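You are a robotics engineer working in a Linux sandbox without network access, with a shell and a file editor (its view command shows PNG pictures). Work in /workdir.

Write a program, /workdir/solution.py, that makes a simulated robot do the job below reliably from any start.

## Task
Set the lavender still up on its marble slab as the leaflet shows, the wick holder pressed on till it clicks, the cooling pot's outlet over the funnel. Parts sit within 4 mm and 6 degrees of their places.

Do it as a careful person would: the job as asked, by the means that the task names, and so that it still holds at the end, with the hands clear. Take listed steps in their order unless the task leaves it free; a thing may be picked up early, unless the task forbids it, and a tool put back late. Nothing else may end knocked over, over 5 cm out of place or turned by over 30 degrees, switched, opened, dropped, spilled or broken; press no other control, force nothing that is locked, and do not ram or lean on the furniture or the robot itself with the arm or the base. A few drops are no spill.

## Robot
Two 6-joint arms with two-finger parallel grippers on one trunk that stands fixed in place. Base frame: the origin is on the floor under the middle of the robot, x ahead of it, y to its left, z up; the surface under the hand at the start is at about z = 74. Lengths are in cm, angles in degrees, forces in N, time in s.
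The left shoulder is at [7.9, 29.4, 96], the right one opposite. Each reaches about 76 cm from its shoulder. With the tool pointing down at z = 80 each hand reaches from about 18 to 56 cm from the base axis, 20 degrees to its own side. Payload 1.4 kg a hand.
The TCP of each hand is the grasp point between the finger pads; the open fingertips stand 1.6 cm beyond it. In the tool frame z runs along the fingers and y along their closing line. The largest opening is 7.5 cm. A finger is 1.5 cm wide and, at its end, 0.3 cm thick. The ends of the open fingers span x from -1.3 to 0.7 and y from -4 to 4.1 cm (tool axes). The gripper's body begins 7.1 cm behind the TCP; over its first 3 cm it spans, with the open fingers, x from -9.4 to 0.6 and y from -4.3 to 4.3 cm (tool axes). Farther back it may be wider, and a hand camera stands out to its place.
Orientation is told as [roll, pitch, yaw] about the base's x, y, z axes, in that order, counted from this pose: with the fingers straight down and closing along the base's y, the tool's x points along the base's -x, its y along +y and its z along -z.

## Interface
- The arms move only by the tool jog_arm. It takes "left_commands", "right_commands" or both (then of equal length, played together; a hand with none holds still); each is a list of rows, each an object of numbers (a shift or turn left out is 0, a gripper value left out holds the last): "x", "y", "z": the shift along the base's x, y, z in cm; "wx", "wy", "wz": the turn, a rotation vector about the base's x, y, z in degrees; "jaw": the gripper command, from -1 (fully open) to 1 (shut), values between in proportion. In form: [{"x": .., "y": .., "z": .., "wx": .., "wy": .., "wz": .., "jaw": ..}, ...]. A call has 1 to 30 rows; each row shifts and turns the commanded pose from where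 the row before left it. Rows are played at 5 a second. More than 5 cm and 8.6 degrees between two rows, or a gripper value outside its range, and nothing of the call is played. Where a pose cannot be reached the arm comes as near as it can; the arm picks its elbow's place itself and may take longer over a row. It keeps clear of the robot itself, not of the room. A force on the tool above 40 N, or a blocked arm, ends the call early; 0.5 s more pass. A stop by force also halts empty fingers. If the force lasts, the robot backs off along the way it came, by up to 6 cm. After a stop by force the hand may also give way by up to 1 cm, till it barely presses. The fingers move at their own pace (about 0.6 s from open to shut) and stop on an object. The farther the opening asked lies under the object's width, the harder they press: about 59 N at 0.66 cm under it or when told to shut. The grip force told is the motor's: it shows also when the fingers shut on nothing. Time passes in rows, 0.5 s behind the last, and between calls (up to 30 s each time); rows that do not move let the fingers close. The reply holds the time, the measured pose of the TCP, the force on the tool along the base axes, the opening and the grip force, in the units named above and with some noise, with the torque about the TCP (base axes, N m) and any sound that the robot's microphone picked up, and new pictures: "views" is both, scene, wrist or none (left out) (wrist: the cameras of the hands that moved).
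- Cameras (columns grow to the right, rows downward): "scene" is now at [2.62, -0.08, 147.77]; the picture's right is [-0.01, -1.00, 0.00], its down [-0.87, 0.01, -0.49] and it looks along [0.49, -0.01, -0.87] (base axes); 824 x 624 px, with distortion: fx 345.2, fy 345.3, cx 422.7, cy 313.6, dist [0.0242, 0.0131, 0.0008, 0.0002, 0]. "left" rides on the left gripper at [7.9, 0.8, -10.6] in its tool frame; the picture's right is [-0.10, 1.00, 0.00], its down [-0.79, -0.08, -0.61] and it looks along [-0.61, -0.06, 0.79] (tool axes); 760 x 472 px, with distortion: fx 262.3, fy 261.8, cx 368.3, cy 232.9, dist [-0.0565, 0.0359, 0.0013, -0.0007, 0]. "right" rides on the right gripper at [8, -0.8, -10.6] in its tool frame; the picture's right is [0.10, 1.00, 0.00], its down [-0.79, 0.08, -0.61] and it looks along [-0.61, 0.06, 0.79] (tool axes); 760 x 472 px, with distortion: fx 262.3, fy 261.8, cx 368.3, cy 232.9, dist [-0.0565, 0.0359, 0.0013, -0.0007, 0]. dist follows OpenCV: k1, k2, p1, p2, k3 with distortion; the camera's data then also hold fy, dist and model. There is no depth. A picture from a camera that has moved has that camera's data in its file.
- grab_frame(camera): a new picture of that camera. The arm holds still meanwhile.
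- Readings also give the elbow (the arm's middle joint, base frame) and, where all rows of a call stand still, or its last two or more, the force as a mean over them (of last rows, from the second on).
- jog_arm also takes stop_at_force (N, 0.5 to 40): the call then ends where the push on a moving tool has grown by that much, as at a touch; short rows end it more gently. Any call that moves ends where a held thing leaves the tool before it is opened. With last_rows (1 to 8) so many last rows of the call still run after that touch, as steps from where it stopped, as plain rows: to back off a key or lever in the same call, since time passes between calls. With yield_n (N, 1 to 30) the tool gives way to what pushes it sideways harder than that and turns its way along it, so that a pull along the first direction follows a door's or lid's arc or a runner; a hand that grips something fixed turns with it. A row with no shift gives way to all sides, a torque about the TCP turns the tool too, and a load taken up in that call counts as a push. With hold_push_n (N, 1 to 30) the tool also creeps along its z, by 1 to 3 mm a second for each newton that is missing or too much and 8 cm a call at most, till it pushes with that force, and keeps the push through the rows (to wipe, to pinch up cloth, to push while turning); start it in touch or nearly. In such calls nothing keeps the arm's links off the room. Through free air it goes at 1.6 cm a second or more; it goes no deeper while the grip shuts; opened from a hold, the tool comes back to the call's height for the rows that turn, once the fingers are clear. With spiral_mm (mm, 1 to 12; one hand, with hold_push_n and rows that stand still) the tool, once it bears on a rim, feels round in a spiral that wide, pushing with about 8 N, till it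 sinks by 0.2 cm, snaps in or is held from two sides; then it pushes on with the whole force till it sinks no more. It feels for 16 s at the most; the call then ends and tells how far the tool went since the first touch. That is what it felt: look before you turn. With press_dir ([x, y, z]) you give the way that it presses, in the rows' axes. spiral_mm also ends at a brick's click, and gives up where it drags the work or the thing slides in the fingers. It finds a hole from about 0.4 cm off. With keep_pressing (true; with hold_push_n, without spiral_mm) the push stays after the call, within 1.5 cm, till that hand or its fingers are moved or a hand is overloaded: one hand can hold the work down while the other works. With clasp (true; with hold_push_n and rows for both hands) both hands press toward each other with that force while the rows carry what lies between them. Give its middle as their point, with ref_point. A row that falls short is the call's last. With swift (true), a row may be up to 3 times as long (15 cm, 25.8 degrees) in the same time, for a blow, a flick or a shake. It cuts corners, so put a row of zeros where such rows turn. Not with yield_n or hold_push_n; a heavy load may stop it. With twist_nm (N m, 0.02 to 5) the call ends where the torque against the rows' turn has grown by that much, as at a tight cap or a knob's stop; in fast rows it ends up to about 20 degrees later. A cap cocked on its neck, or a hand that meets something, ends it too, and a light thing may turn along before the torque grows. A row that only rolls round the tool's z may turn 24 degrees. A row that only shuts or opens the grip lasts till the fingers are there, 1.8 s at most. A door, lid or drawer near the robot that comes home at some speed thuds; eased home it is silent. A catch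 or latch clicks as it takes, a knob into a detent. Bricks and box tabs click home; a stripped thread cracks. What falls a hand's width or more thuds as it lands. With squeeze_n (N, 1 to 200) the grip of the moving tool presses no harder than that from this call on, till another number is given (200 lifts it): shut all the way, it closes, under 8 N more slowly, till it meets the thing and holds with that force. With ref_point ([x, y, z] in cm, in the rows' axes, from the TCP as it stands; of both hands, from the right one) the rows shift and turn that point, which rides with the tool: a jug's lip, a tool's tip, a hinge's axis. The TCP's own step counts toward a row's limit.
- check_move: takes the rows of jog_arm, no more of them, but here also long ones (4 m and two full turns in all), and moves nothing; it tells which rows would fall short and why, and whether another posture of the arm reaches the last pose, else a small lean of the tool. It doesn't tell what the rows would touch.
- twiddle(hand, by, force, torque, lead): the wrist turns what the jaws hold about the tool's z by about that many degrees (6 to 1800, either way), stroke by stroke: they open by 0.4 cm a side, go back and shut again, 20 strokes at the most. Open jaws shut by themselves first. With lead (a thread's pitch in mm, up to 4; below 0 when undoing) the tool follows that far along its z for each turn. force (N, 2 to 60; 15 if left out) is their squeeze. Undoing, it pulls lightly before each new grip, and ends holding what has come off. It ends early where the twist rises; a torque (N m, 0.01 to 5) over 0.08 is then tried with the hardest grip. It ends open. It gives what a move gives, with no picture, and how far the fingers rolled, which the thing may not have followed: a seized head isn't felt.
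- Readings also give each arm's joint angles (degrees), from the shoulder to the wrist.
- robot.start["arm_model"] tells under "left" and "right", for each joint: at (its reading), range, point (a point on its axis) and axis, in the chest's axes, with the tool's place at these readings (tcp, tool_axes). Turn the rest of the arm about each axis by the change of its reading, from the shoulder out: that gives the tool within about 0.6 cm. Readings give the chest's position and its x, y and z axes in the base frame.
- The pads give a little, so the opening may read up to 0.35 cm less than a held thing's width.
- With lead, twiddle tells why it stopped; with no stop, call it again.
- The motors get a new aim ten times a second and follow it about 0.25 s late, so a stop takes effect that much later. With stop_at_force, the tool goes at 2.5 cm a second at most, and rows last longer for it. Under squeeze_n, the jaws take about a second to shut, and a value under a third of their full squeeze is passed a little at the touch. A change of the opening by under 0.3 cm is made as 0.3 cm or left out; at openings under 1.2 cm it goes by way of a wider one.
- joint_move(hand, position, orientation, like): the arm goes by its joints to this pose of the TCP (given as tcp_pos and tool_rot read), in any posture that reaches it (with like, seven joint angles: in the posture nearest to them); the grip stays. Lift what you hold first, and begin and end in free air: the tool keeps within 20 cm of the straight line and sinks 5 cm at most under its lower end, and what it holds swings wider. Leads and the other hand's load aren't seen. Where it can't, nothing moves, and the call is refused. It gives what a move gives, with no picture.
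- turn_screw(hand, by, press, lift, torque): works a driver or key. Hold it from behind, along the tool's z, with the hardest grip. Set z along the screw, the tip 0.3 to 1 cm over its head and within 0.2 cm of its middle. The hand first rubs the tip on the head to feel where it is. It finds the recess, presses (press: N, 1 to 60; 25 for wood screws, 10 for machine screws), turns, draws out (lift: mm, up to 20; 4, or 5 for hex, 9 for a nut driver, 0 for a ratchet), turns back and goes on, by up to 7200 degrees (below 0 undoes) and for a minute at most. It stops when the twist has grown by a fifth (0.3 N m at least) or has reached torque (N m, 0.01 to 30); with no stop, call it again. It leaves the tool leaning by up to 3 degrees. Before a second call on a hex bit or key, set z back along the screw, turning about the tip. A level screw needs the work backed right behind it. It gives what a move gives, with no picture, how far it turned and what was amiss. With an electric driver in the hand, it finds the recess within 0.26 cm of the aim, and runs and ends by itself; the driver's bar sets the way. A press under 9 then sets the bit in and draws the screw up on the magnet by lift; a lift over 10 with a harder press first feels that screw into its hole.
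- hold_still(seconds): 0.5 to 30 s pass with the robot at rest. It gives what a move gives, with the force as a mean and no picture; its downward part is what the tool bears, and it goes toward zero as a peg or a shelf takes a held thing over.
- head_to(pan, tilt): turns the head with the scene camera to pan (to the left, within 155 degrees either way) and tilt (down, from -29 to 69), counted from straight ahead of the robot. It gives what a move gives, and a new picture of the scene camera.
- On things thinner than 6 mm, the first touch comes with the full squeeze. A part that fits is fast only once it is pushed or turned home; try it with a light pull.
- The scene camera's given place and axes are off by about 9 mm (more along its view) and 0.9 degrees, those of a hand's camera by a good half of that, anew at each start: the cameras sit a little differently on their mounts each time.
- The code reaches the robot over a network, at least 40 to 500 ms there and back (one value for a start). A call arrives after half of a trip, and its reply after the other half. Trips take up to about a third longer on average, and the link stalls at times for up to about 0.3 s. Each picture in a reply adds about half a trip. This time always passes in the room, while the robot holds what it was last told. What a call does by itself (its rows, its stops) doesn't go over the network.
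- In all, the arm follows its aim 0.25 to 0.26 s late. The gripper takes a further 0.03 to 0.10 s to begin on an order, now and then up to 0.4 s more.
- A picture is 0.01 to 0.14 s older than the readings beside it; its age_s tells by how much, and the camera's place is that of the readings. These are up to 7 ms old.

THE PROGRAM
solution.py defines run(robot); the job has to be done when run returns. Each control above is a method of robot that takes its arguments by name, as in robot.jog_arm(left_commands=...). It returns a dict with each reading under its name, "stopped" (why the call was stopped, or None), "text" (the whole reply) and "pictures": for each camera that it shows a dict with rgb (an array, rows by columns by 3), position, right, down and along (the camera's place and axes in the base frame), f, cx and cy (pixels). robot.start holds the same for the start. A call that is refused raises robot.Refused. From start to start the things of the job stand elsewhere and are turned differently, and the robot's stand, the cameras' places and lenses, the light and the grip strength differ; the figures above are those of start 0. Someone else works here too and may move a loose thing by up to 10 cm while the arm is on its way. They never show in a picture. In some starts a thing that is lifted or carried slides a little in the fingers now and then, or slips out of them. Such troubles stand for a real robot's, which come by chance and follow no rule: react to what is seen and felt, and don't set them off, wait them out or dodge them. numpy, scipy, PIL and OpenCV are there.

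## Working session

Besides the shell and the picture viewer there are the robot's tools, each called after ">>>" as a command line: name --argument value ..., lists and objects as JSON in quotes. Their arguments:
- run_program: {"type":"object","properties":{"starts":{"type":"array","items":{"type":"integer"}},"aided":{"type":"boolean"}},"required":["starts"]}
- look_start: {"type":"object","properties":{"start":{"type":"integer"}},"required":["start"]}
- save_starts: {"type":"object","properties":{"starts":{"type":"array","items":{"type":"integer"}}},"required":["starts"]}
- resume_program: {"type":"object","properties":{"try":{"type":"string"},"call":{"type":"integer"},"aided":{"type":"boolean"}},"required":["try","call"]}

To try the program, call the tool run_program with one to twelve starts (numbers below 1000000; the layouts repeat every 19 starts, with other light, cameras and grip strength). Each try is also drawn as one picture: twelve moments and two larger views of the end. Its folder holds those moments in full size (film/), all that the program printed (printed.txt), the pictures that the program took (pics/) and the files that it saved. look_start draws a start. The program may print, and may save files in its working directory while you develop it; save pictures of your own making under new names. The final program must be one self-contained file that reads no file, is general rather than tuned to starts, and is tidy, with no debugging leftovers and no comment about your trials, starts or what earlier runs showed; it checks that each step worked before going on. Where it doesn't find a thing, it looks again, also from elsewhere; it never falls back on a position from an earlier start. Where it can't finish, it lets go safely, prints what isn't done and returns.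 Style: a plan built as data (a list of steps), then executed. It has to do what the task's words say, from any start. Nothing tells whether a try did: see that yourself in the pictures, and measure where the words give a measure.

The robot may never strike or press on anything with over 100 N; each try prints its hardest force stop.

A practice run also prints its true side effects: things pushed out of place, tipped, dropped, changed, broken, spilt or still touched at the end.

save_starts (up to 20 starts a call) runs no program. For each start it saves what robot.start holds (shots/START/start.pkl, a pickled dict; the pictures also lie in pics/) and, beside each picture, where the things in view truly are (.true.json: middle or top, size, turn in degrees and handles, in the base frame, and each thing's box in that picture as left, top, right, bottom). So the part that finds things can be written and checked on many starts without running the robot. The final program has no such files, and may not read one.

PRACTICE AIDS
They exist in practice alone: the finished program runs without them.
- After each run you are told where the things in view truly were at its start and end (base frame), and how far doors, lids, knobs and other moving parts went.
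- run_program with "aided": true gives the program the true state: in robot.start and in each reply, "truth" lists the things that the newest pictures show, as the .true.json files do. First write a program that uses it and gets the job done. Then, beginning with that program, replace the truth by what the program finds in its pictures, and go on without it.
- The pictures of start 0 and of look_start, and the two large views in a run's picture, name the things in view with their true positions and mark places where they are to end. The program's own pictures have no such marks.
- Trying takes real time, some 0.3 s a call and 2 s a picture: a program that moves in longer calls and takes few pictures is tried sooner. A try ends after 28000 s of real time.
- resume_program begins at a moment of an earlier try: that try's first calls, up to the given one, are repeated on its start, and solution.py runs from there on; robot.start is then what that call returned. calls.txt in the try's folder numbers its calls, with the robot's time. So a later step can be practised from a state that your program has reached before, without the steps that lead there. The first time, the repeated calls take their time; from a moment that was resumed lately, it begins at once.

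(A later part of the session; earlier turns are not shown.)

```bash
cd /workdir/dev; wc -l src/*.py; cat src/10_geometry.py src/20_arm.py src/30_kit.py
```

```text
   292 src/10_geometry.py
   117 src/20_arm.py
   175 src/30_kit.py
   222 src/40_sight.py
    96 src/42_fit.py
   134 src/45_find.py
   131 src/50_belief.py
   132 src/55_scene.py
   177 src/60_control.py
    96 src/70_plan.py
   157 src/72_grips.py
   362 src/80_job.py
  2091 total
"""Sets the lavender still up on its marble slab, step by step as the leaflet shows.

The head camera finds the parts by colour and outline. The hand cameras then fit the edges of
the parts' shapes; a Kalman filter turns these fits into the poses of the parts and into the
errors of the arms and cameras. Every part is gripped, carried along a checked route, lined up
with its seat by sight, set down and looked at again before the next one is begun.

Lengths are in cm. Poses are 4 x 4 matrices, joint angles are in degrees.
"""
from collections import Counter
from contextlib import suppress
from dataclasses import dataclass, replace
from functools import cache, cached_property
from itertools import islice, product

import cv2
import numpy as np
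from numpy.lib.stride_tricks import sliding_window_view
from scipy.linalg import block_diag
from scipy.ndimage import gaussian_filter1d, map_coordinates
from scipy.optimize import linear_sum_assignment
from scipy.sparse.csgraph import dijkstra
from scipy.spatial.transform import Rotation

TABLE = 74.0
UP = np.array([0.0, 0.0, 1.0])
LEVEL = np.array([1.0, 1.0, 0.0])


class Trouble(Exception):
    """An action did not work; the step may be tried again."""


# ------------------------------------------------------------------------------ rigid motions

def norm(v):
    return np.sqrt(np.sum(np.square(v), axis=-1))


def unit(v):
    return v / (norm(v)[..., None] + 1e-12)


def skew(v):
    return np.array([[0, -v[2], v[1]], [v[2], 0, -v[0]], [-v[1], v[0], 0]], float)


def rotation(vector):
    return cv2.Rodrigues(np.asarray(vector, float))[0]


def rotation_vector(matrix):
    return Rotation.from_matrix(matrix).as_rotvec()


def pose(at=(0, 0, 0), axes=np.eye(3)):
    at = np.asarray(at, float)
    result = np.zeros(np.broadcast_shapes(at.shape[:-1], axes.shape[:-2]) + (4, 4))
    result[..., :3, :3], result[..., :3, 3], result[..., 3, 3] = axes, at, 1
    return result


def about(axis, degrees):
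    """Rotation matrices about one axis, for one angle or many."""
    angle, k = np.radians(degrees)[..., None, None], skew(axis)
    return np.eye(3) + np.sin(angle) * k + (1 - np.cos(angle)) * (k @ k)


def standing(at, yaw=0.0):
    return pose(at, about(UP, yaw))


def raised(frames, height):
    result = frames + np.zeros(np.shape(height) + (4, 4))
    result[..., 2, 3] += height
    return result


def apply(frame, points):
    return points @ np.swapaxes(frame[..., :3, :3], -1, -2) + frame[..., None, :3, 3]


def local(frame, points):
    return (points - frame[:3, 3]) @ frame[:3, :3]


def nudged(frame, motion):
    """The frame shifted by motion[:3] and turned by motion[3:] about its own origin."""
    return pose(frame[:3, 3] + motion[:3], rotation(motion[3:]) @ frame[:3, :3])


def motion_between(start, end):
    return np.r_[end[:3, 3] - start[:3, 3], rotation_vector(end[:3, :3] @ start[:3, :3].T)]


def carried(lever):
    """Maps the small motion of a point of a rigid body to that of a point a lever further."""
    result = np.eye(6)
    result[:3, 3:] = -skew(lever)
    return result


def heading(vector):
    return np.degrees(np.arctan2(vector[..., 1], vector[..., 0]))


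def lean(frame):
    return np.degrees(np.arccos(np.clip(frame[..., 2, 2], -1, 1)))


def wrapped(angle, period=360.0):
    return (angle + period / 2) % period - period / 2


# ------------------------------------------------------------------------------------- shapes

AT_FOOT = 0.3
GRAZING = 0.7


class Lathe:
    """A body of revolution. Its profile runs anticlockwise through (r, z) or (r, z, weight).

    The weight tells how well the crease at that corner shows in pictures; unless it is given,
    only sharp corners show. Outlines always show, but shadows blur them at the foot.
    """
    CELL, BORDER = 0.1, 11.0

    def __init__(self, paint, profile, frame=np.eye(4), clarity=1.0):
        self.paint, self.frame, self.clarity = paint, frame, clarity
        self.rz = np.array([corner[:2] for corner in profile], float)
        self.run = np.diff(self.rz, axis=0)
        self.normal = unit(self.run[:, ::-1] * [1, -1])
        around = np.vstack([self.normal[-1], self.normal, self.normal[0]])
        sharp = np.sum(around[:-1] * around[1:], axis=1) < 0.5
        self.crease = np.array([c[2] if len(c) > 2 else s for c, s in zip(profile, sharp)], float)
        self.floor = self.rz[:, 1].min() - self.BORDER
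        self.field = None

    def edges(self, eye, gap):
        """Points, directions and weights of the creases and outlines that face the eye."""
        reach, azimuth = np.hypot(eye[0], eye[1]), np.arctan2(eye[1], eye[0])
        level = np.sum(self.normal * (self.rz[:-1] - [0, eye[2]]), axis=1)
        rows = [np.zeros((0, 7))]
        for i, (r, z) in enumerate(self.rz[:-1]):
            if r > 0 and self.crease[i] >= 0:
                count = max(12, int(2 * np.pi * r / gap))
                a = (np.arange(count) + 0.5) * 2 * np.pi / count
                before, after = (self.normal[j, 0] * reach * np.cos(a) > level[j] for j in (i - 1, i))
                weight = ((before ^ after) + (before & after) * self.crease[i]) * (1 if z else AT_FOOT)
                cos, sin = np.cos(a + azimuth), np.sin(a + azimuth)
                rows.append(np.c_[r * cos, r * sin, z + 0 * a, -sin, cos, 0 * a, weight])
            if abs(level[i]) < self.normal[i, 0] * reach:
                count = max(1, round(norm(self.run[i]) / gap))
                rs, zs = (self.rz[i] + (np.arange(count)[:, None] + 0.5) / count * self.run[i]).T
                dr, dz = unit(self.run[i])
                for a in azimuth + np.array([1, -1]) * np.arccos(level[i] / (self.normal[i, 0] * reach)):
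                    tail = np.tile([dr * np.cos(a), dr * np.sin(a), dz, GRAZING], (count, 1))
                    rows.append(np.c_[rs * np.cos(a), rs * np.sin(a), zs, tail])
        return np.vstack(rows)

    def hides(self, points, eye):
        ray, length = unit(eye - points), norm(eye - points)[:, None]
        rise = np.where(abs(self.run[:, 1]) < 1e-4, 1e-4, self.run[:, 1])
        slope = self.run[:, 0] / rise
        r0, r1 = self.rz[:-1, 0] + slope * (points[:, 2:] - self.rz[:-1, 1]), slope * ray[:, 2:]
        a = np.sum(ray[:, :2] ** 2, axis=1)[:, None] - r1 * r1 + 1e-12
        b = np.sum(points[:, :2] * ray[:, :2], axis=1)[:, None] - r0 * r1
        square = b * b - a * (np.sum(points[:, :2] ** 2, axis=1)[:, None] - r0 * r0)
        hit = np.zeros(len(points), bool)
        for sign in (1, -1):
            t = (sign * np.sqrt(np.maximum(square, 0)) - b) / a
            share = (points[:, 2:] + t * ray[:, 2:] - self.rz[:-1, 1]) / rise
            hit |= ((square > 1e-7) & (t > 0.06) & (t < length) & (share >= 0) & (share <= 1)).any(1)
        return hit

    def distance(self, points):
        if self.field is None:
            corners = (self.rz - [0, self.floor]) / self.CELL
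            inside = np.zeros(np.ceil(corners.max(0) + self.BORDER / self.CELL).astype(int)[::-1], np.uint8)
            cv2.fillPoly(inside, [np.round(corners * 16).astype(np.int32)], 1, shift=4)
            self.field = self.CELL * (cv2.distanceTransform(1 - inside, cv2.DIST_L2, 0)
                                      - cv2.distanceTransform(inside, cv2.DIST_L2, 0))
        cells = np.array([points[:, 2] - self.floor, norm(points[:, :2])]) / self.CELL
        return map_coordinates(self.field, cells, order=1, mode="nearest")

    def skin(self, gap):
        """Points spread over the surface."""
        rows = []
        for corner, run in zip(self.rz, self.run):
            count = int(norm(run) / gap) + 1
            for r, z in corner + (np.arange(count)[:, None] + 0.5) / count * run:
                a = np.linspace(0, 2 * np.pi, int(2 * np.pi * r / gap) + 3, endpoint=False) + 7 * z
                rows.append(np.c_[r * np.cos(a), r * np.sin(a), z + 0 * a])
        return np.vstack(rows)


def rod(paint, start, end, radius, clarity=1.0):
    run = np.subtract(end, start, dtype=float)
    axis = np.cross(UP, run)
    frame = pose(start, rotation(unit(axis + [1e-9, 0, 0]) * np.arctan2(norm(axis), run[2])))
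    return Lathe(paint, [(0, 0), (radius, 0, -1), (radius, norm(run), -1), (0, norm(run))], frame, clarity)


def tube(paint, bends, radius, clarity=1.0):
    return [rod(paint, (a[0], 0, a[1]), (b[0], 0, b[1]), radius, clarity) for a, b in zip(bends, bends[1:])]


def ring(paint, inner, outer, low, high, x=0.0, crease=1.0, clarity=1.0):
    corners = [(inner, low), (outer, low), (outer, high), (inner, high), (inner, low)]
    return Lathe(paint, [(r, z, crease) for r, z in corners], pose((x, 0, 0)), clarity)


class Block:
    """A box between two corners."""

    def __init__(self, paint, low, high, frame=np.eye(4), crease=1.0, clarity=1.0):
        self.paint, self.frame, self.crease, self.clarity = paint, frame, crease, clarity
        self.low, self.high = np.array(low, float), np.array(high, float)

    def edges(self, eye, gap):
        rows = []
        faces = ((self.low, eye < self.low), (self.high, eye > self.high))
        for axis, (first, first_shows), (second, second_shows) in product(range(3), faces, faces):
            start, direction = self.low.copy(), np.eye(3)[axis]
            start[axis - 1], start[axis - 2] = first[axis - 1], second[axis - 2]
            length = (self.high - self.low)[axis]
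            count = int(length / gap) + 1
            points = start + (np.arange(count)[:, None] + 0.5) / count * length * direction
            weight = (0, 1, self.crease)[int(first_shows[axis - 1]) + int(second_shows[axis - 2])]
            rows.append(np.c_[points, np.tile(np.r_[direction, weight * (1 if start[2] else AT_FOOT)], (count, 1))])
        return np.vstack(rows)

    def hides(self, points, eye):
        ray = eye - points + 1e-9
        a, b = (self.low + 0.02 - points) / ray, (self.high - 0.02 - points) / ray
        enter, leave = np.minimum(a, b).max(1), np.maximum(a, b).min(1)
        return (enter < leave) & (leave > 0) & (enter < 1)

    def distance(self, points):
        beyond = np.maximum(self.low - points, points - self.high)
        return norm(np.maximum(beyond, 0)) + np.minimum(beyond.max(1), 0)

    def skin(self, gap):
        ticks = [np.linspace(a, b, int((b - a) / gap) + 2) for a, b in zip(self.low, self.high)]
        points = np.array(list(product(*ticks)))
        return points[self.distance(points) > -1e-6]


class Part:
    """A rigid thing made of shapes, with the ways in which it may be gripped.

    Its origin lies under its upright axis. Turning it about that axis by `period` degrees
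    changes nothing; 0 stands for a round part. It is found by its `paint` around the point
    `mark`, and it goes into its seat by its `feet`. Its `tip` is the point that shows its yaw.
    Its `weight` is in N. If it falls over, it comes to lie at a tilt of `topples` degrees.
    The more `gloss` it has, the less its size in a picture tells about its distance.
    """

    def __init__(self, paint, shapes, grips=(), weight=0.0, period=0, feet=((0, 0, 0),), mark=None, tip=None,
                 topples=None, gloss=1.0):
        self.paint, self.shapes, self.grips, self.weight, self.period = paint, shapes, grips, weight, period
        self.feet, self.tip, self.topples, self.gloss = np.array(feet, float), tip, topples, gloss
        self.skin = np.vstack([apply(shape.frame, shape.skin(1.5)) for shape in shapes])
        self.height = self.skin[:, 2].max()
        self.middle = (self.skin.min(0) + self.skin.max(0)) / 2
        self.radius = norm(self.skin - self.middle).max()
        self.mark = self.middle if mark is None else np.array(mark, float)

    def resting(self, tilt=0.0):
        """Its pose on a level top at the origin, with its mark right above that."""
        axes = about((0, 1, 0), tilt)
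        lowest = min(apply(pose(axes=axes) @ shape.frame, shape.skin(0.15))[:, 2].min() for shape in self.shapes) if tilt else 0
        return pose(np.r_[-(axes @ self.mark)[:2], -lowest], axes)

    def edges(self, eye, gap):
        rows = []
        for shape in self.shapes:
            found = shape.edges(local(shape.frame, eye), gap)
            rows.append(np.c_[apply(shape.frame, found[:, :3]), found[:, 3:6] @ shape.frame[:3, :3].T,
                              found[:, 6] * shape.clarity])
        rows = np.vstack(rows)
        rows = rows[rows[:, 6] > 0.01]
        return rows[~self.hides(rows[:, :3], eye)]

    def hides(self, points, eye):
        return np.any([s.hides(local(s.frame, points), local(s.frame, eye)) for s in self.shapes], axis=0)

    def distance(self, points):
        return np.min([s.distance(local(s.frame, points)) for s in self.shapes], axis=0)


# ---------------------------------------------------------------------------------- arm model

SIDES = {"left": 1, "right": -1}
JOINT_LOW = np.array([-143, -83, 25, -84, 8, -113])
JOINT_HIGH = np.array([168, 113, 165, 84, 172, 113])
STRAIGHT_AHEAD = np.array([0, 0, 90, 0, 90, 0])
POINTING_DOWN = np.diag([-1.0, 1.0, -1.0])
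WIDEST = 7.5
PAD = np.array([-0.2, 0, 0.9])
FINGERTIP = np.array([(0.7, 0, 1.85), (-0.55, 0, 1.85)])
MOUNTS = {"left": pose((7.95, 0.78, -10.59), rotation((-0.4964, -0.5471, 1.6018))),
          "right": pose((7.97, -0.76, -10.58), rotation((-0.5333, -0.4837, 1.4157)))}
# One finger's outline as its camera sees it: x, y outward from the pad, z in the tool frame.
FINGER = np.array([(-4.8, 0.02, -4.2), (-1.6, 0, 0.47), (-0.52, 0, 1.58), (0.48, 0, 1.56),
                   (0.57, 0.21, 1.49), (0.6, 0.68, -1.24), (0.58, 1.89, -4.07)])


def aim(azimuth, pitch):
    """Tool axes with a level closing line, leaning by pitch from straight down toward azimuth."""
    return about(UP, azimuth) @ about((0, -1, 0), pitch) @ POINTING_DOWN


def finger_spheres():
    rows = []
    for z in (1.65, 1.05, 0.3, -0.5, -1.4, -2.4, -3.5, -4.7, -6.0):
        radius = np.interp(z, (-6.0, -4.1, -1.3, 1.5), (1.5, 1.05, 0.42, 0.17))
        front, back = 0.7 - radius, np.interp(z, (-6.5, 0.4, 1.6), (-8.3, -1.5, -0.4)) + radius
        count = int((front - back) / max(0.6, 1.5 * radius)) + 2
        rows += [(x, radius, z, radius) for x in np.linspace(front, back, count)]
    return np.array(rows)


class Linkage:
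    """The nominal kinematics of one arm, and spheres that fill its links."""

    def __init__(self, hand):
        self.side = side = SIDES[hand]
        self.base = np.array([6, 30 * side, 96.0])
        self.pivots = self.base + [(0, 0, 0), (2, 0, 0), (2, 0, 26.4), (26.5, 0, 32.4), (33.9, 0, 32.4), (33.9, 0, 32.4)]
        self.axes = np.array([(0, 0, -side), (0, 1, 0), (0, 1, 0), (0, 1, 0), (0, 0, side), (-side, 0, 0)], float)
        self.tip = pose(self.base + (50.53, 0, 28), np.array([[0, 0, 1], [0, 1, 0], [-1, 0, 0.0]]))
        self.limbs = [(1, [(2, 0, z, 5) for z in (8, 14, 20)] + [(2, 0, 26.4, 6.5)]),
                      (2, [(x, 0, 32.4, 4.2) for x in (4, 9, 14, 18, 22, 26.5)]),
                      (3, [(33.9, 0, 39.4, 4.7), (30, 0, 36, 3)]),
                      (4, [(33.9, 0, 32.4, 4.0)])]
        camera = apply(MOUNTS[hand], np.array(list(product((-0.5, 0.5), (-0.5, 0.5), (-1.55, -0.55)))))
        stalk = np.linspace(camera.mean(0), (-2, 0, -13.5), 8)[1:]
        body = [(x, y, -8.4, 1.9) for x in (-1, -4.4, -7.8) for y in (-2.9, 0, 2.9)]
        self.hand = np.array(body + [(-4.4, 0, -11, 3.4), (-4.4, 0, -13.8, 3.4)]
                             + [(*point, 0.62) for point in np.vstack([camera, stalk])])
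        self.finger = finger_spheres()
        self.limb_count = sum(len(rows) for _, rows in self.limbs)

    def frames(self, joints):
        """How each link has moved from the straight-ahead posture."""
        result, frame = [], np.eye(4)
        for pivot, axis, angle in zip(self.pivots, self.axes, np.moveaxis(joints - STRAIGHT_AHEAD, -1, 0)):
            turn = about(axis, angle)
            frame = frame @ pose(pivot - turn @ pivot, turn)
            result.append(frame)
        return result

    def tool(self, joints):
        return self.frames(joints)[-1] @ self.tip

    def jacobian(self, joints, point):
        """The motion of a point that rides with the tool, for each degree of each joint."""
        frames = np.array(self.frames(joints))
        axes = np.einsum("jab,jb->ja", frames[:, :3, :3], self.axes)
        pivots = apply(frames, self.pivots[:, None])[:, 0]
        return np.radians(np.c_[np.cross(axes, point - pivots), axes].T)

    def weight_moments(self, joints):
        """The torque of the arm's own weight on each joint, in N m."""
        frames = self.frames(joints)
        links = ((1, (2, 0, 13), 14), (2, (14, 0, 30), 10), (3, (32, 0, 35), 4.5), (4, (34, 0, 32), 4), (5, (42, 0, 31.5), 7))
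        return sum(-weight / 100 * np.degrees(self.jacobian(joints, apply(frames[k], self.base + at)[0])[2])
                   * (np.arange(6) <= k) for k, at, weight in links)

    def solve(self, tools):
        """The joint angles for tool poses; NaN where they are out of reach."""
        x, z = tools[..., :3, 0], tools[..., :3, 2]
        wrist = tools[..., :3, 3] - 16.63 * z - 4.4 * x - self.base
        azimuth = heading(wrist)
        axes = about(UP, -azimuth) @ tools[..., :3, :3]
        swing = np.degrees(np.arcsin(np.clip(axes[..., 1, 2], -1, 1)))
        dip = np.arctan2(-axes[..., 2, 2], axes[..., 0, 2])
        rest = about(UP, -swing) @ about((0, 1, 0), -np.degrees(dip)) @ axes
        roll = np.degrees(np.arctan2(rest[..., 1, 0], -rest[..., 2, 0]))
        out, up = norm(wrist[..., :2]) - 2 - 7.4 * np.cos(dip), wrist[..., 2] + 7.4 * np.sin(dip)
        upper, lower = 26.4, np.hypot(24.5, 6)
        cosine = (out ** 2 + up ** 2 - upper ** 2 - lower ** 2) / (2 * upper * lower)
        bend = np.arccos(np.where(abs(cosine) <= 1, cosine, np.nan))
        shoulder = np.degrees(np.arctan2(out, up) - np.arctan2(lower * np.sin(bend), upper + lower * np.cos(bend)))
        elbow = np.degrees(bend + np.arctan2(6, 24.5))
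        return np.stack([-self.side * azimuth, shoulder, elbow, np.degrees(dip) - shoulder - elbow + 90,
                         90 + self.side * swing, -self.side * roll], axis=-1)

    def spheres(self, joints, opening, load=np.zeros((0, 3))):
        """Centres and radii: first the fingers, then a load given in the tool frame, hand, arm."""
        frames = self.frames(joints)
        finger = self.finger + [0, opening / 2, 0, 0]
        riding = np.vstack([finger, finger * [1, -1, 1, 1], np.c_[load, np.zeros(len(load))], self.hand])
        groups = [(frames[-1] @ self.tip, riding)]
        groups += [(frames[link], np.array(rows) + np.r_[self.base, 0]) for link, rows in self.limbs]
        return (np.concatenate([apply(frame, rows[:, :3]) for frame, rows in groups], axis=-2),
                np.concatenate([rows[:, 3] for _, rows in groups]))


def joint_room(joints):
    """Degrees left to the nearest joint limit; negative where a pose is out of reach."""
    return np.nan_to_num(np.minimum(joints - JOINT_LOW, JOINT_HIGH - joints).min(-1), nan=-1)


LINKAGES = {hand: Linkage(hand) for hand in SIDES}




# ------------------------------------------------------------------------------------ the kit

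AZIMUTHS = np.arange(0, 360, 5.0)
PITCHES = np.array([-30, -15, 0, 15, 25, 35, 42, 47, 50, 52, 54, 56, 58, 59.5, 61, 65, 70, 75.0])


@dataclass(frozen=True)
class Grip:
    """A grip across an upright band: its width, and how far down the fingertips reach.

    A pinch on a wall lies `beside` the part's axis by the wall's radius. A `meagre` grip
    catches only the top of the band with the pads' ends; it serves where no other can be reached.
    """
    width: float
    tips: float
    beside: float = 0.0
    squeeze: float = 60.0
    steepest: float = 75.0
    meagre: bool = False

    @property
    def opening(self):
        return min(self.width + 2.0, WIDEST)

    @cached_property
    def tools(self):
        """Tool poses in the part's frame, a row for each pitch and a column for each azimuth."""
        axes = aim(*np.meshgrid(AZIMUTHS, PITCHES[PITCHES <= self.steepest]))
        pad = PAD + (0, 0, 0.35 * self.meagre)
        height = self.tips - (axes[..., 2, :] @ (FINGERTIP - pad).T).min(-1)
        return pose(height[..., None] * UP + axes @ ((0, self.beside, 0) - pad), axes)


def wall_grips(width, tips, radius):
    return [Grip(width, tips, side * radius, steepest=50) for side in (1, -1)]


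KIT = {
    "slab": Part("white", [
        Block("white", (-15.49, -6.78, 0), (15.49, 6.78, 1.33), crease=0.6),
        ring("brass", 2.42, 3.58, 1.33, 2, x=-9.3, crease=0.6, clarity=2),
        ring("brass", 3.0, 3.21, 1.33, 2, x=4.21, crease=0.6, clarity=2),
        ring("brass", 2.32, 2.5, 1.33, 2, x=11.44, crease=0.6, clarity=2),
    ], period=360),
    "burner": Part("brass", [
        Lathe("brass", [(0, 0), (2.03, 0), (2.2, 0.18), (2.2, 2.07, 1), (1.76, 2.4), (0.6, 2.4, 0.5),
                        (0.6, 3.08), (0.48, 3.2, 0.4), (0, 3.2)]),
    ], [Grip(4.4, 1.0), Grip(4.4, 1.3, meagre=True)], weight=0.7, topples=90),
    "wick holder": Part("grey", [
        Lathe("steel", [(0, 0), (1.05, 0), (1.05, 1.3), (0, 1.3)]),
        ring("grey", 0, 1.05, 1.28, 1.3, clarity=0),
        Lathe("white", [(0, 1.3), (0.33, 1.3, 0.3), (0.33, 1.9), (0, 1.9)]),
    ], [Grip(2.1, 0.2), Grip(2.1, 0.55, meagre=True)], weight=0.1, topples=90),
    "trivet": Part("black", [
        *(ring("black", 3.85, 4.25, low, low + 0.97, crease=0.15) for low in (0, 4.83)),
        *(Block("black", (3.88, -0.68, 0.97), (4.17, 0.68, 4.83), standing((0, 0, 0), yaw), crease=0)
          for yaw in (45, 135, 225, 315)),
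    ], wall_grips(0.5, 4.1, 4.03), weight=1.5, period=90),
    "boiler": Part("copper", [
        Lathe("copper", [(0, 0), (3.6, 0), (3.6, 0.72, 0), (4.45, 0.72, 0), (4.94, 1.98), (4.94, 3.13),
                         (4.21, 4.59), (2.9, 5.58, 1), (2.9, 7.4), (2.65, 7.4, 1), (2.56, 7.1),
                         (2.56, 0.7, 0), (0, 0.7)]),
    ], [Grip(5.85, 5.8)], weight=2.3),
    "column": Part("copper", [
        Lathe("copper", [(1.87, 0, 0), (2.31, 0), (2.31, 1.2, 0), (2.88, 1.2), (2.88, 5.72), (2.64, 5.72, 1),
                         (2.56, 5.4), (2.56, 1.45, 0), (1.87, 1.45, 0), (1.87, 0, 0)]),
    ], [Grip(5.8, 3.4)], weight=0.7, topples=90),
    "sieve": Part("purple", [
        Lathe("steel", [(0, 0), (2.4, 0), (2.4, 2.8), (0.3, 2.8, 0), (0.3, 4.6, 0), (0.65, 4.6), (0.65, 6), (0, 6)]),
        ring("purple", 0.4, 2.1, 2.8, 2.9, clarity=0),
    ], [Grip(1.3, 4.4)], weight=0.4, topples=90),
    "dome": Part("copper", [
        Lathe("copper", [(0, 0), (2.3, 0), (2.3, 1, 0), (2.88, 1, 0), (3.39, 1.84), (3.39, 2.79),
                         (2.53, 3.91), (1.14, 4.98, 1), (1.14, 6.6), (0.83, 6.6, 0.3), (0.69, 6.4, 1),
                         (0.69, 5, 0), (0, 5)]),
    ], [Grip(2.32, 5.1)], weight=1.0),
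    "flask": Part("blue", [
        Lathe("blue", [(0, 0), (1.9, 0), (2.1, 0.24), (2.1, 2.37, 0.7), (0.91, 3.46, 0.3), (0.93, 5), (0.7, 5, 0.5),
                       (0.59, 4.83), (0.59, 3, 0), (0, 3)]),
    ], [Grip(2.0, 3.55, squeeze=22)], weight=0.5, topples=90, gloss=3),
    "funnel": Part("white", [
        Lathe("white", [(0, 0), (0.4, 0), (0.54, 0.22), (0.54, 0.9), (1.8, 2.1, 1), (1.8, 2.92),
                        (1.48, 2.92), (1.48, 2.13, 0.5), (0.15, 1.1), (0, 1.1)]),
    ], [Grip(3.6, 1.4, squeeze=22), Grip(3.6, 2.0, squeeze=22, meagre=True)], weight=0.1, topples=56),
    "pedestal": Part("walnut", [
        Lathe("walnut", [(0, 0), (2.66, 0), (2.79, 0.18), (2.79, 0.93, 0.7), (1.57, 2.16, 0.3), (1.57, 4.39),
                         (2.79, 5.59, 1), (2.79, 7), (2.23, 7, 0.3), (2.07, 6.8, 0.7), (2.07, 6.41, 0.5), (0, 6.41)]),
    ], [Grip(5.6, 5.1)], weight=0.95, topples=90),
    "pot": Part("copper", [
        Lathe("copper", [(0, 0), (1.9, 0), (1.9, 0.6, 0), (3.42, 0.6), (3.42, 7.2), (3.53, 7.53), (3.2, 7.53, 1),
                         (3.13, 7.2), (3.13, 0.9, 0), (0, 0.9)]),
        *tube("brass", [(3.3, 1.96), (6.9, 1.74), (7.2, 1.45), (7.2, 1)], 0.28, clarity=2.5),
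    ], wall_grips(0.45, 5.4, 3.27), weight=1.3, period=360, mark=(0, 0, 3.8), tip=(6, 0, 2.2)),
    "coil": Part("copper", [
        Lathe("brass", [(0, 0), (3, 0), (3, 0.28, 0.5), (0, 0.28)]),
        ring("copper", 1.6, 2.45, 0.28, 6.2, clarity=0),
        rod("brass", (0, 0, 6.2), (0, 0, 8.42), 0.48),
        Lathe("brass", [(0, 8.42), (1.14, 8.42), (1.14, 10.5), (0.83, 10.5, 0.3), (0.69, 10.3, 1),
                        (0.69, 9, 0), (0, 9)]),
    ], [Grip(2.3, 8.35)], weight=1.1, topples=95),
    "pipe": Part("copper", [
        Lathe("brass", [(0, 4.7), (0.45, 4.7), (0.57, 4.9), (0.57, 5.88, 0), (1.03, 5.88, 0.3), (1.03, 6.26),
                        (0.77, 6.26, 0), (0.77, 9.48), (0.48, 9.48, 0.5), (0.48, 8.2, 0), (0, 8.2)]),
        Lathe("brass", [(0, 0), (0.45, 0), (0.57, 0.2), (0.57, 1.18, 0), (1.03, 1.18, 0.3), (1.03, 1.7), (0, 1.7)],
              pose((13.52, 0, 0))),
        *tube("copper", [(0.3, 7.16), (4.54, 7.87), (10.32, 6.19), (13.08, 4.68), (13.54, 3.8), (13.52, 1.7)], 0.55),
    ], [Grip(1.6, 6.7), Grip(1.6, 7.95)], weight=1.0, period=360, feet=[(0, 0, 4.7), (13.52, 0, 0)], tip=(14.2, 0, 3)),
    "thermometer": Part("white", [
        Lathe("steel", [(0, 0), (0.16, 0), (0.27, 0.2), (0.27, 1.2, 0), (1.49, 1.2), (1.48, 2.3), (0, 2.3)]),
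        ring("white", 0, 1.4, 2.29, 2.31, clarity=0),
    ], [Grip(3.05, 0.7, squeeze=22), Grip(3.05, 1.45, squeeze=22, meagre=True)], weight=0.25, topples=42),
    "pipe rest": Part("wood", [
        Block("wood", (-2.25, -7.02, 0), (15.78, 2.0, 1.76), crease=0.5),
        Lathe("wood", [(0, 1.76), (1.27, 1.76, 0), (1.27, 6.48), (0, 6.48)]),
    ], period=360, mark=(6.75, -2.5, 1.76)),
    "leaflet": Part("white", [
        Block("white", (-21, 0, 0.1), (21, 0.3, 30.6), pose(axes=about((1, 0, 0), -29.0))),
        Block("card", (-17, 10, 0), (17, 19.3, 14), clarity=0),
    ], period=360, mark=(0, 3, 5)),
}


@dataclass(frozen=True)
class Step:
    """Puts a part on its seat, a point in the frame of what it stands on, `depth` deep in it.

    On its way down it has to come `over` things of that height. A part with a second foot
    has that `also` in another part. `turn` is its yaw against the slab, the pipe rest or, on
    the bare table, the robot. The play in a wide seat is used to keep the stack `plumb` over
    that point of the slab. A `snug` part binds in its seat as long as it is held; it is let go
    as soon as its foot is in, and slides home.
    """
    part: str
    onto: str
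    seat: tuple
    depth: float
    over: float = 0.0
    clicks: bool = False
    also: str = ""
    turn: float = 0.0
    plumb: tuple = ()
    snug: bool = False

    @property
    def approach(self):
        """The height above the seat from which the part goes straight down."""
        return max(self.depth, self.over) + 2.0

    @property
    def entered(self):
        """The height above the seat under which the part is surely in, and may be let go."""
        return self.depth - 0.08 if self.snug else np.clip(0.45 * self.depth, 0.3, 0.6)


FIRE_RING, COOLER_RING, FLASK_RING = (-9.3, 0, 1.36), (4.21, 0, 1.36), (11.44, 0, 1.36)
PLAN = [
    Step("burner", "slab", FIRE_RING, 0.64),
    Step("wick holder", "burner", (0, 0, 2.4), 0.8, clicks=True),
    Step("trivet", "slab", FIRE_RING, 0.64, over=4.3),
    Step("boiler", "trivet", (0, 0, 5.06), 0.74, plumb=FIRE_RING),
    Step("column", "boiler", (0, 0, 6.17), 1.2, plumb=FIRE_RING),
    Step("sieve", "column", (0, 0, 1.48), 4.25),
    Step("dome", "column", (0, 0, 4.72), 1.0, over=2.8, plumb=FIRE_RING),
    Step("flask", "slab", FLASK_RING, 0.64),
    Step("funnel", "flask", (0, 0, 3.82), 1.18, snug=True),
    Step("pedestal", "slab", COOLER_RING, 0.64),
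    Step("pot", "pedestal", (0, 0, 6.41), 0.6, plumb=COOLER_RING),
    Step("coil", "pot", (0, 0, 0.92), 6.6, plumb=COOLER_RING),
    Step("pipe", "dome", (0, 0, 0.7), 1.2, also="coil"),
    Step("thermometer", "pipe", (0, 0, 8.33), 1.15),
]
PIPE_AT_REST = Step("pipe", "pipe rest", (0, 0, 0.6), 1.2)
PIPE_TURNS = (0, 20, -40, 40, -60, 60, -90, 90, 120, -120)
```

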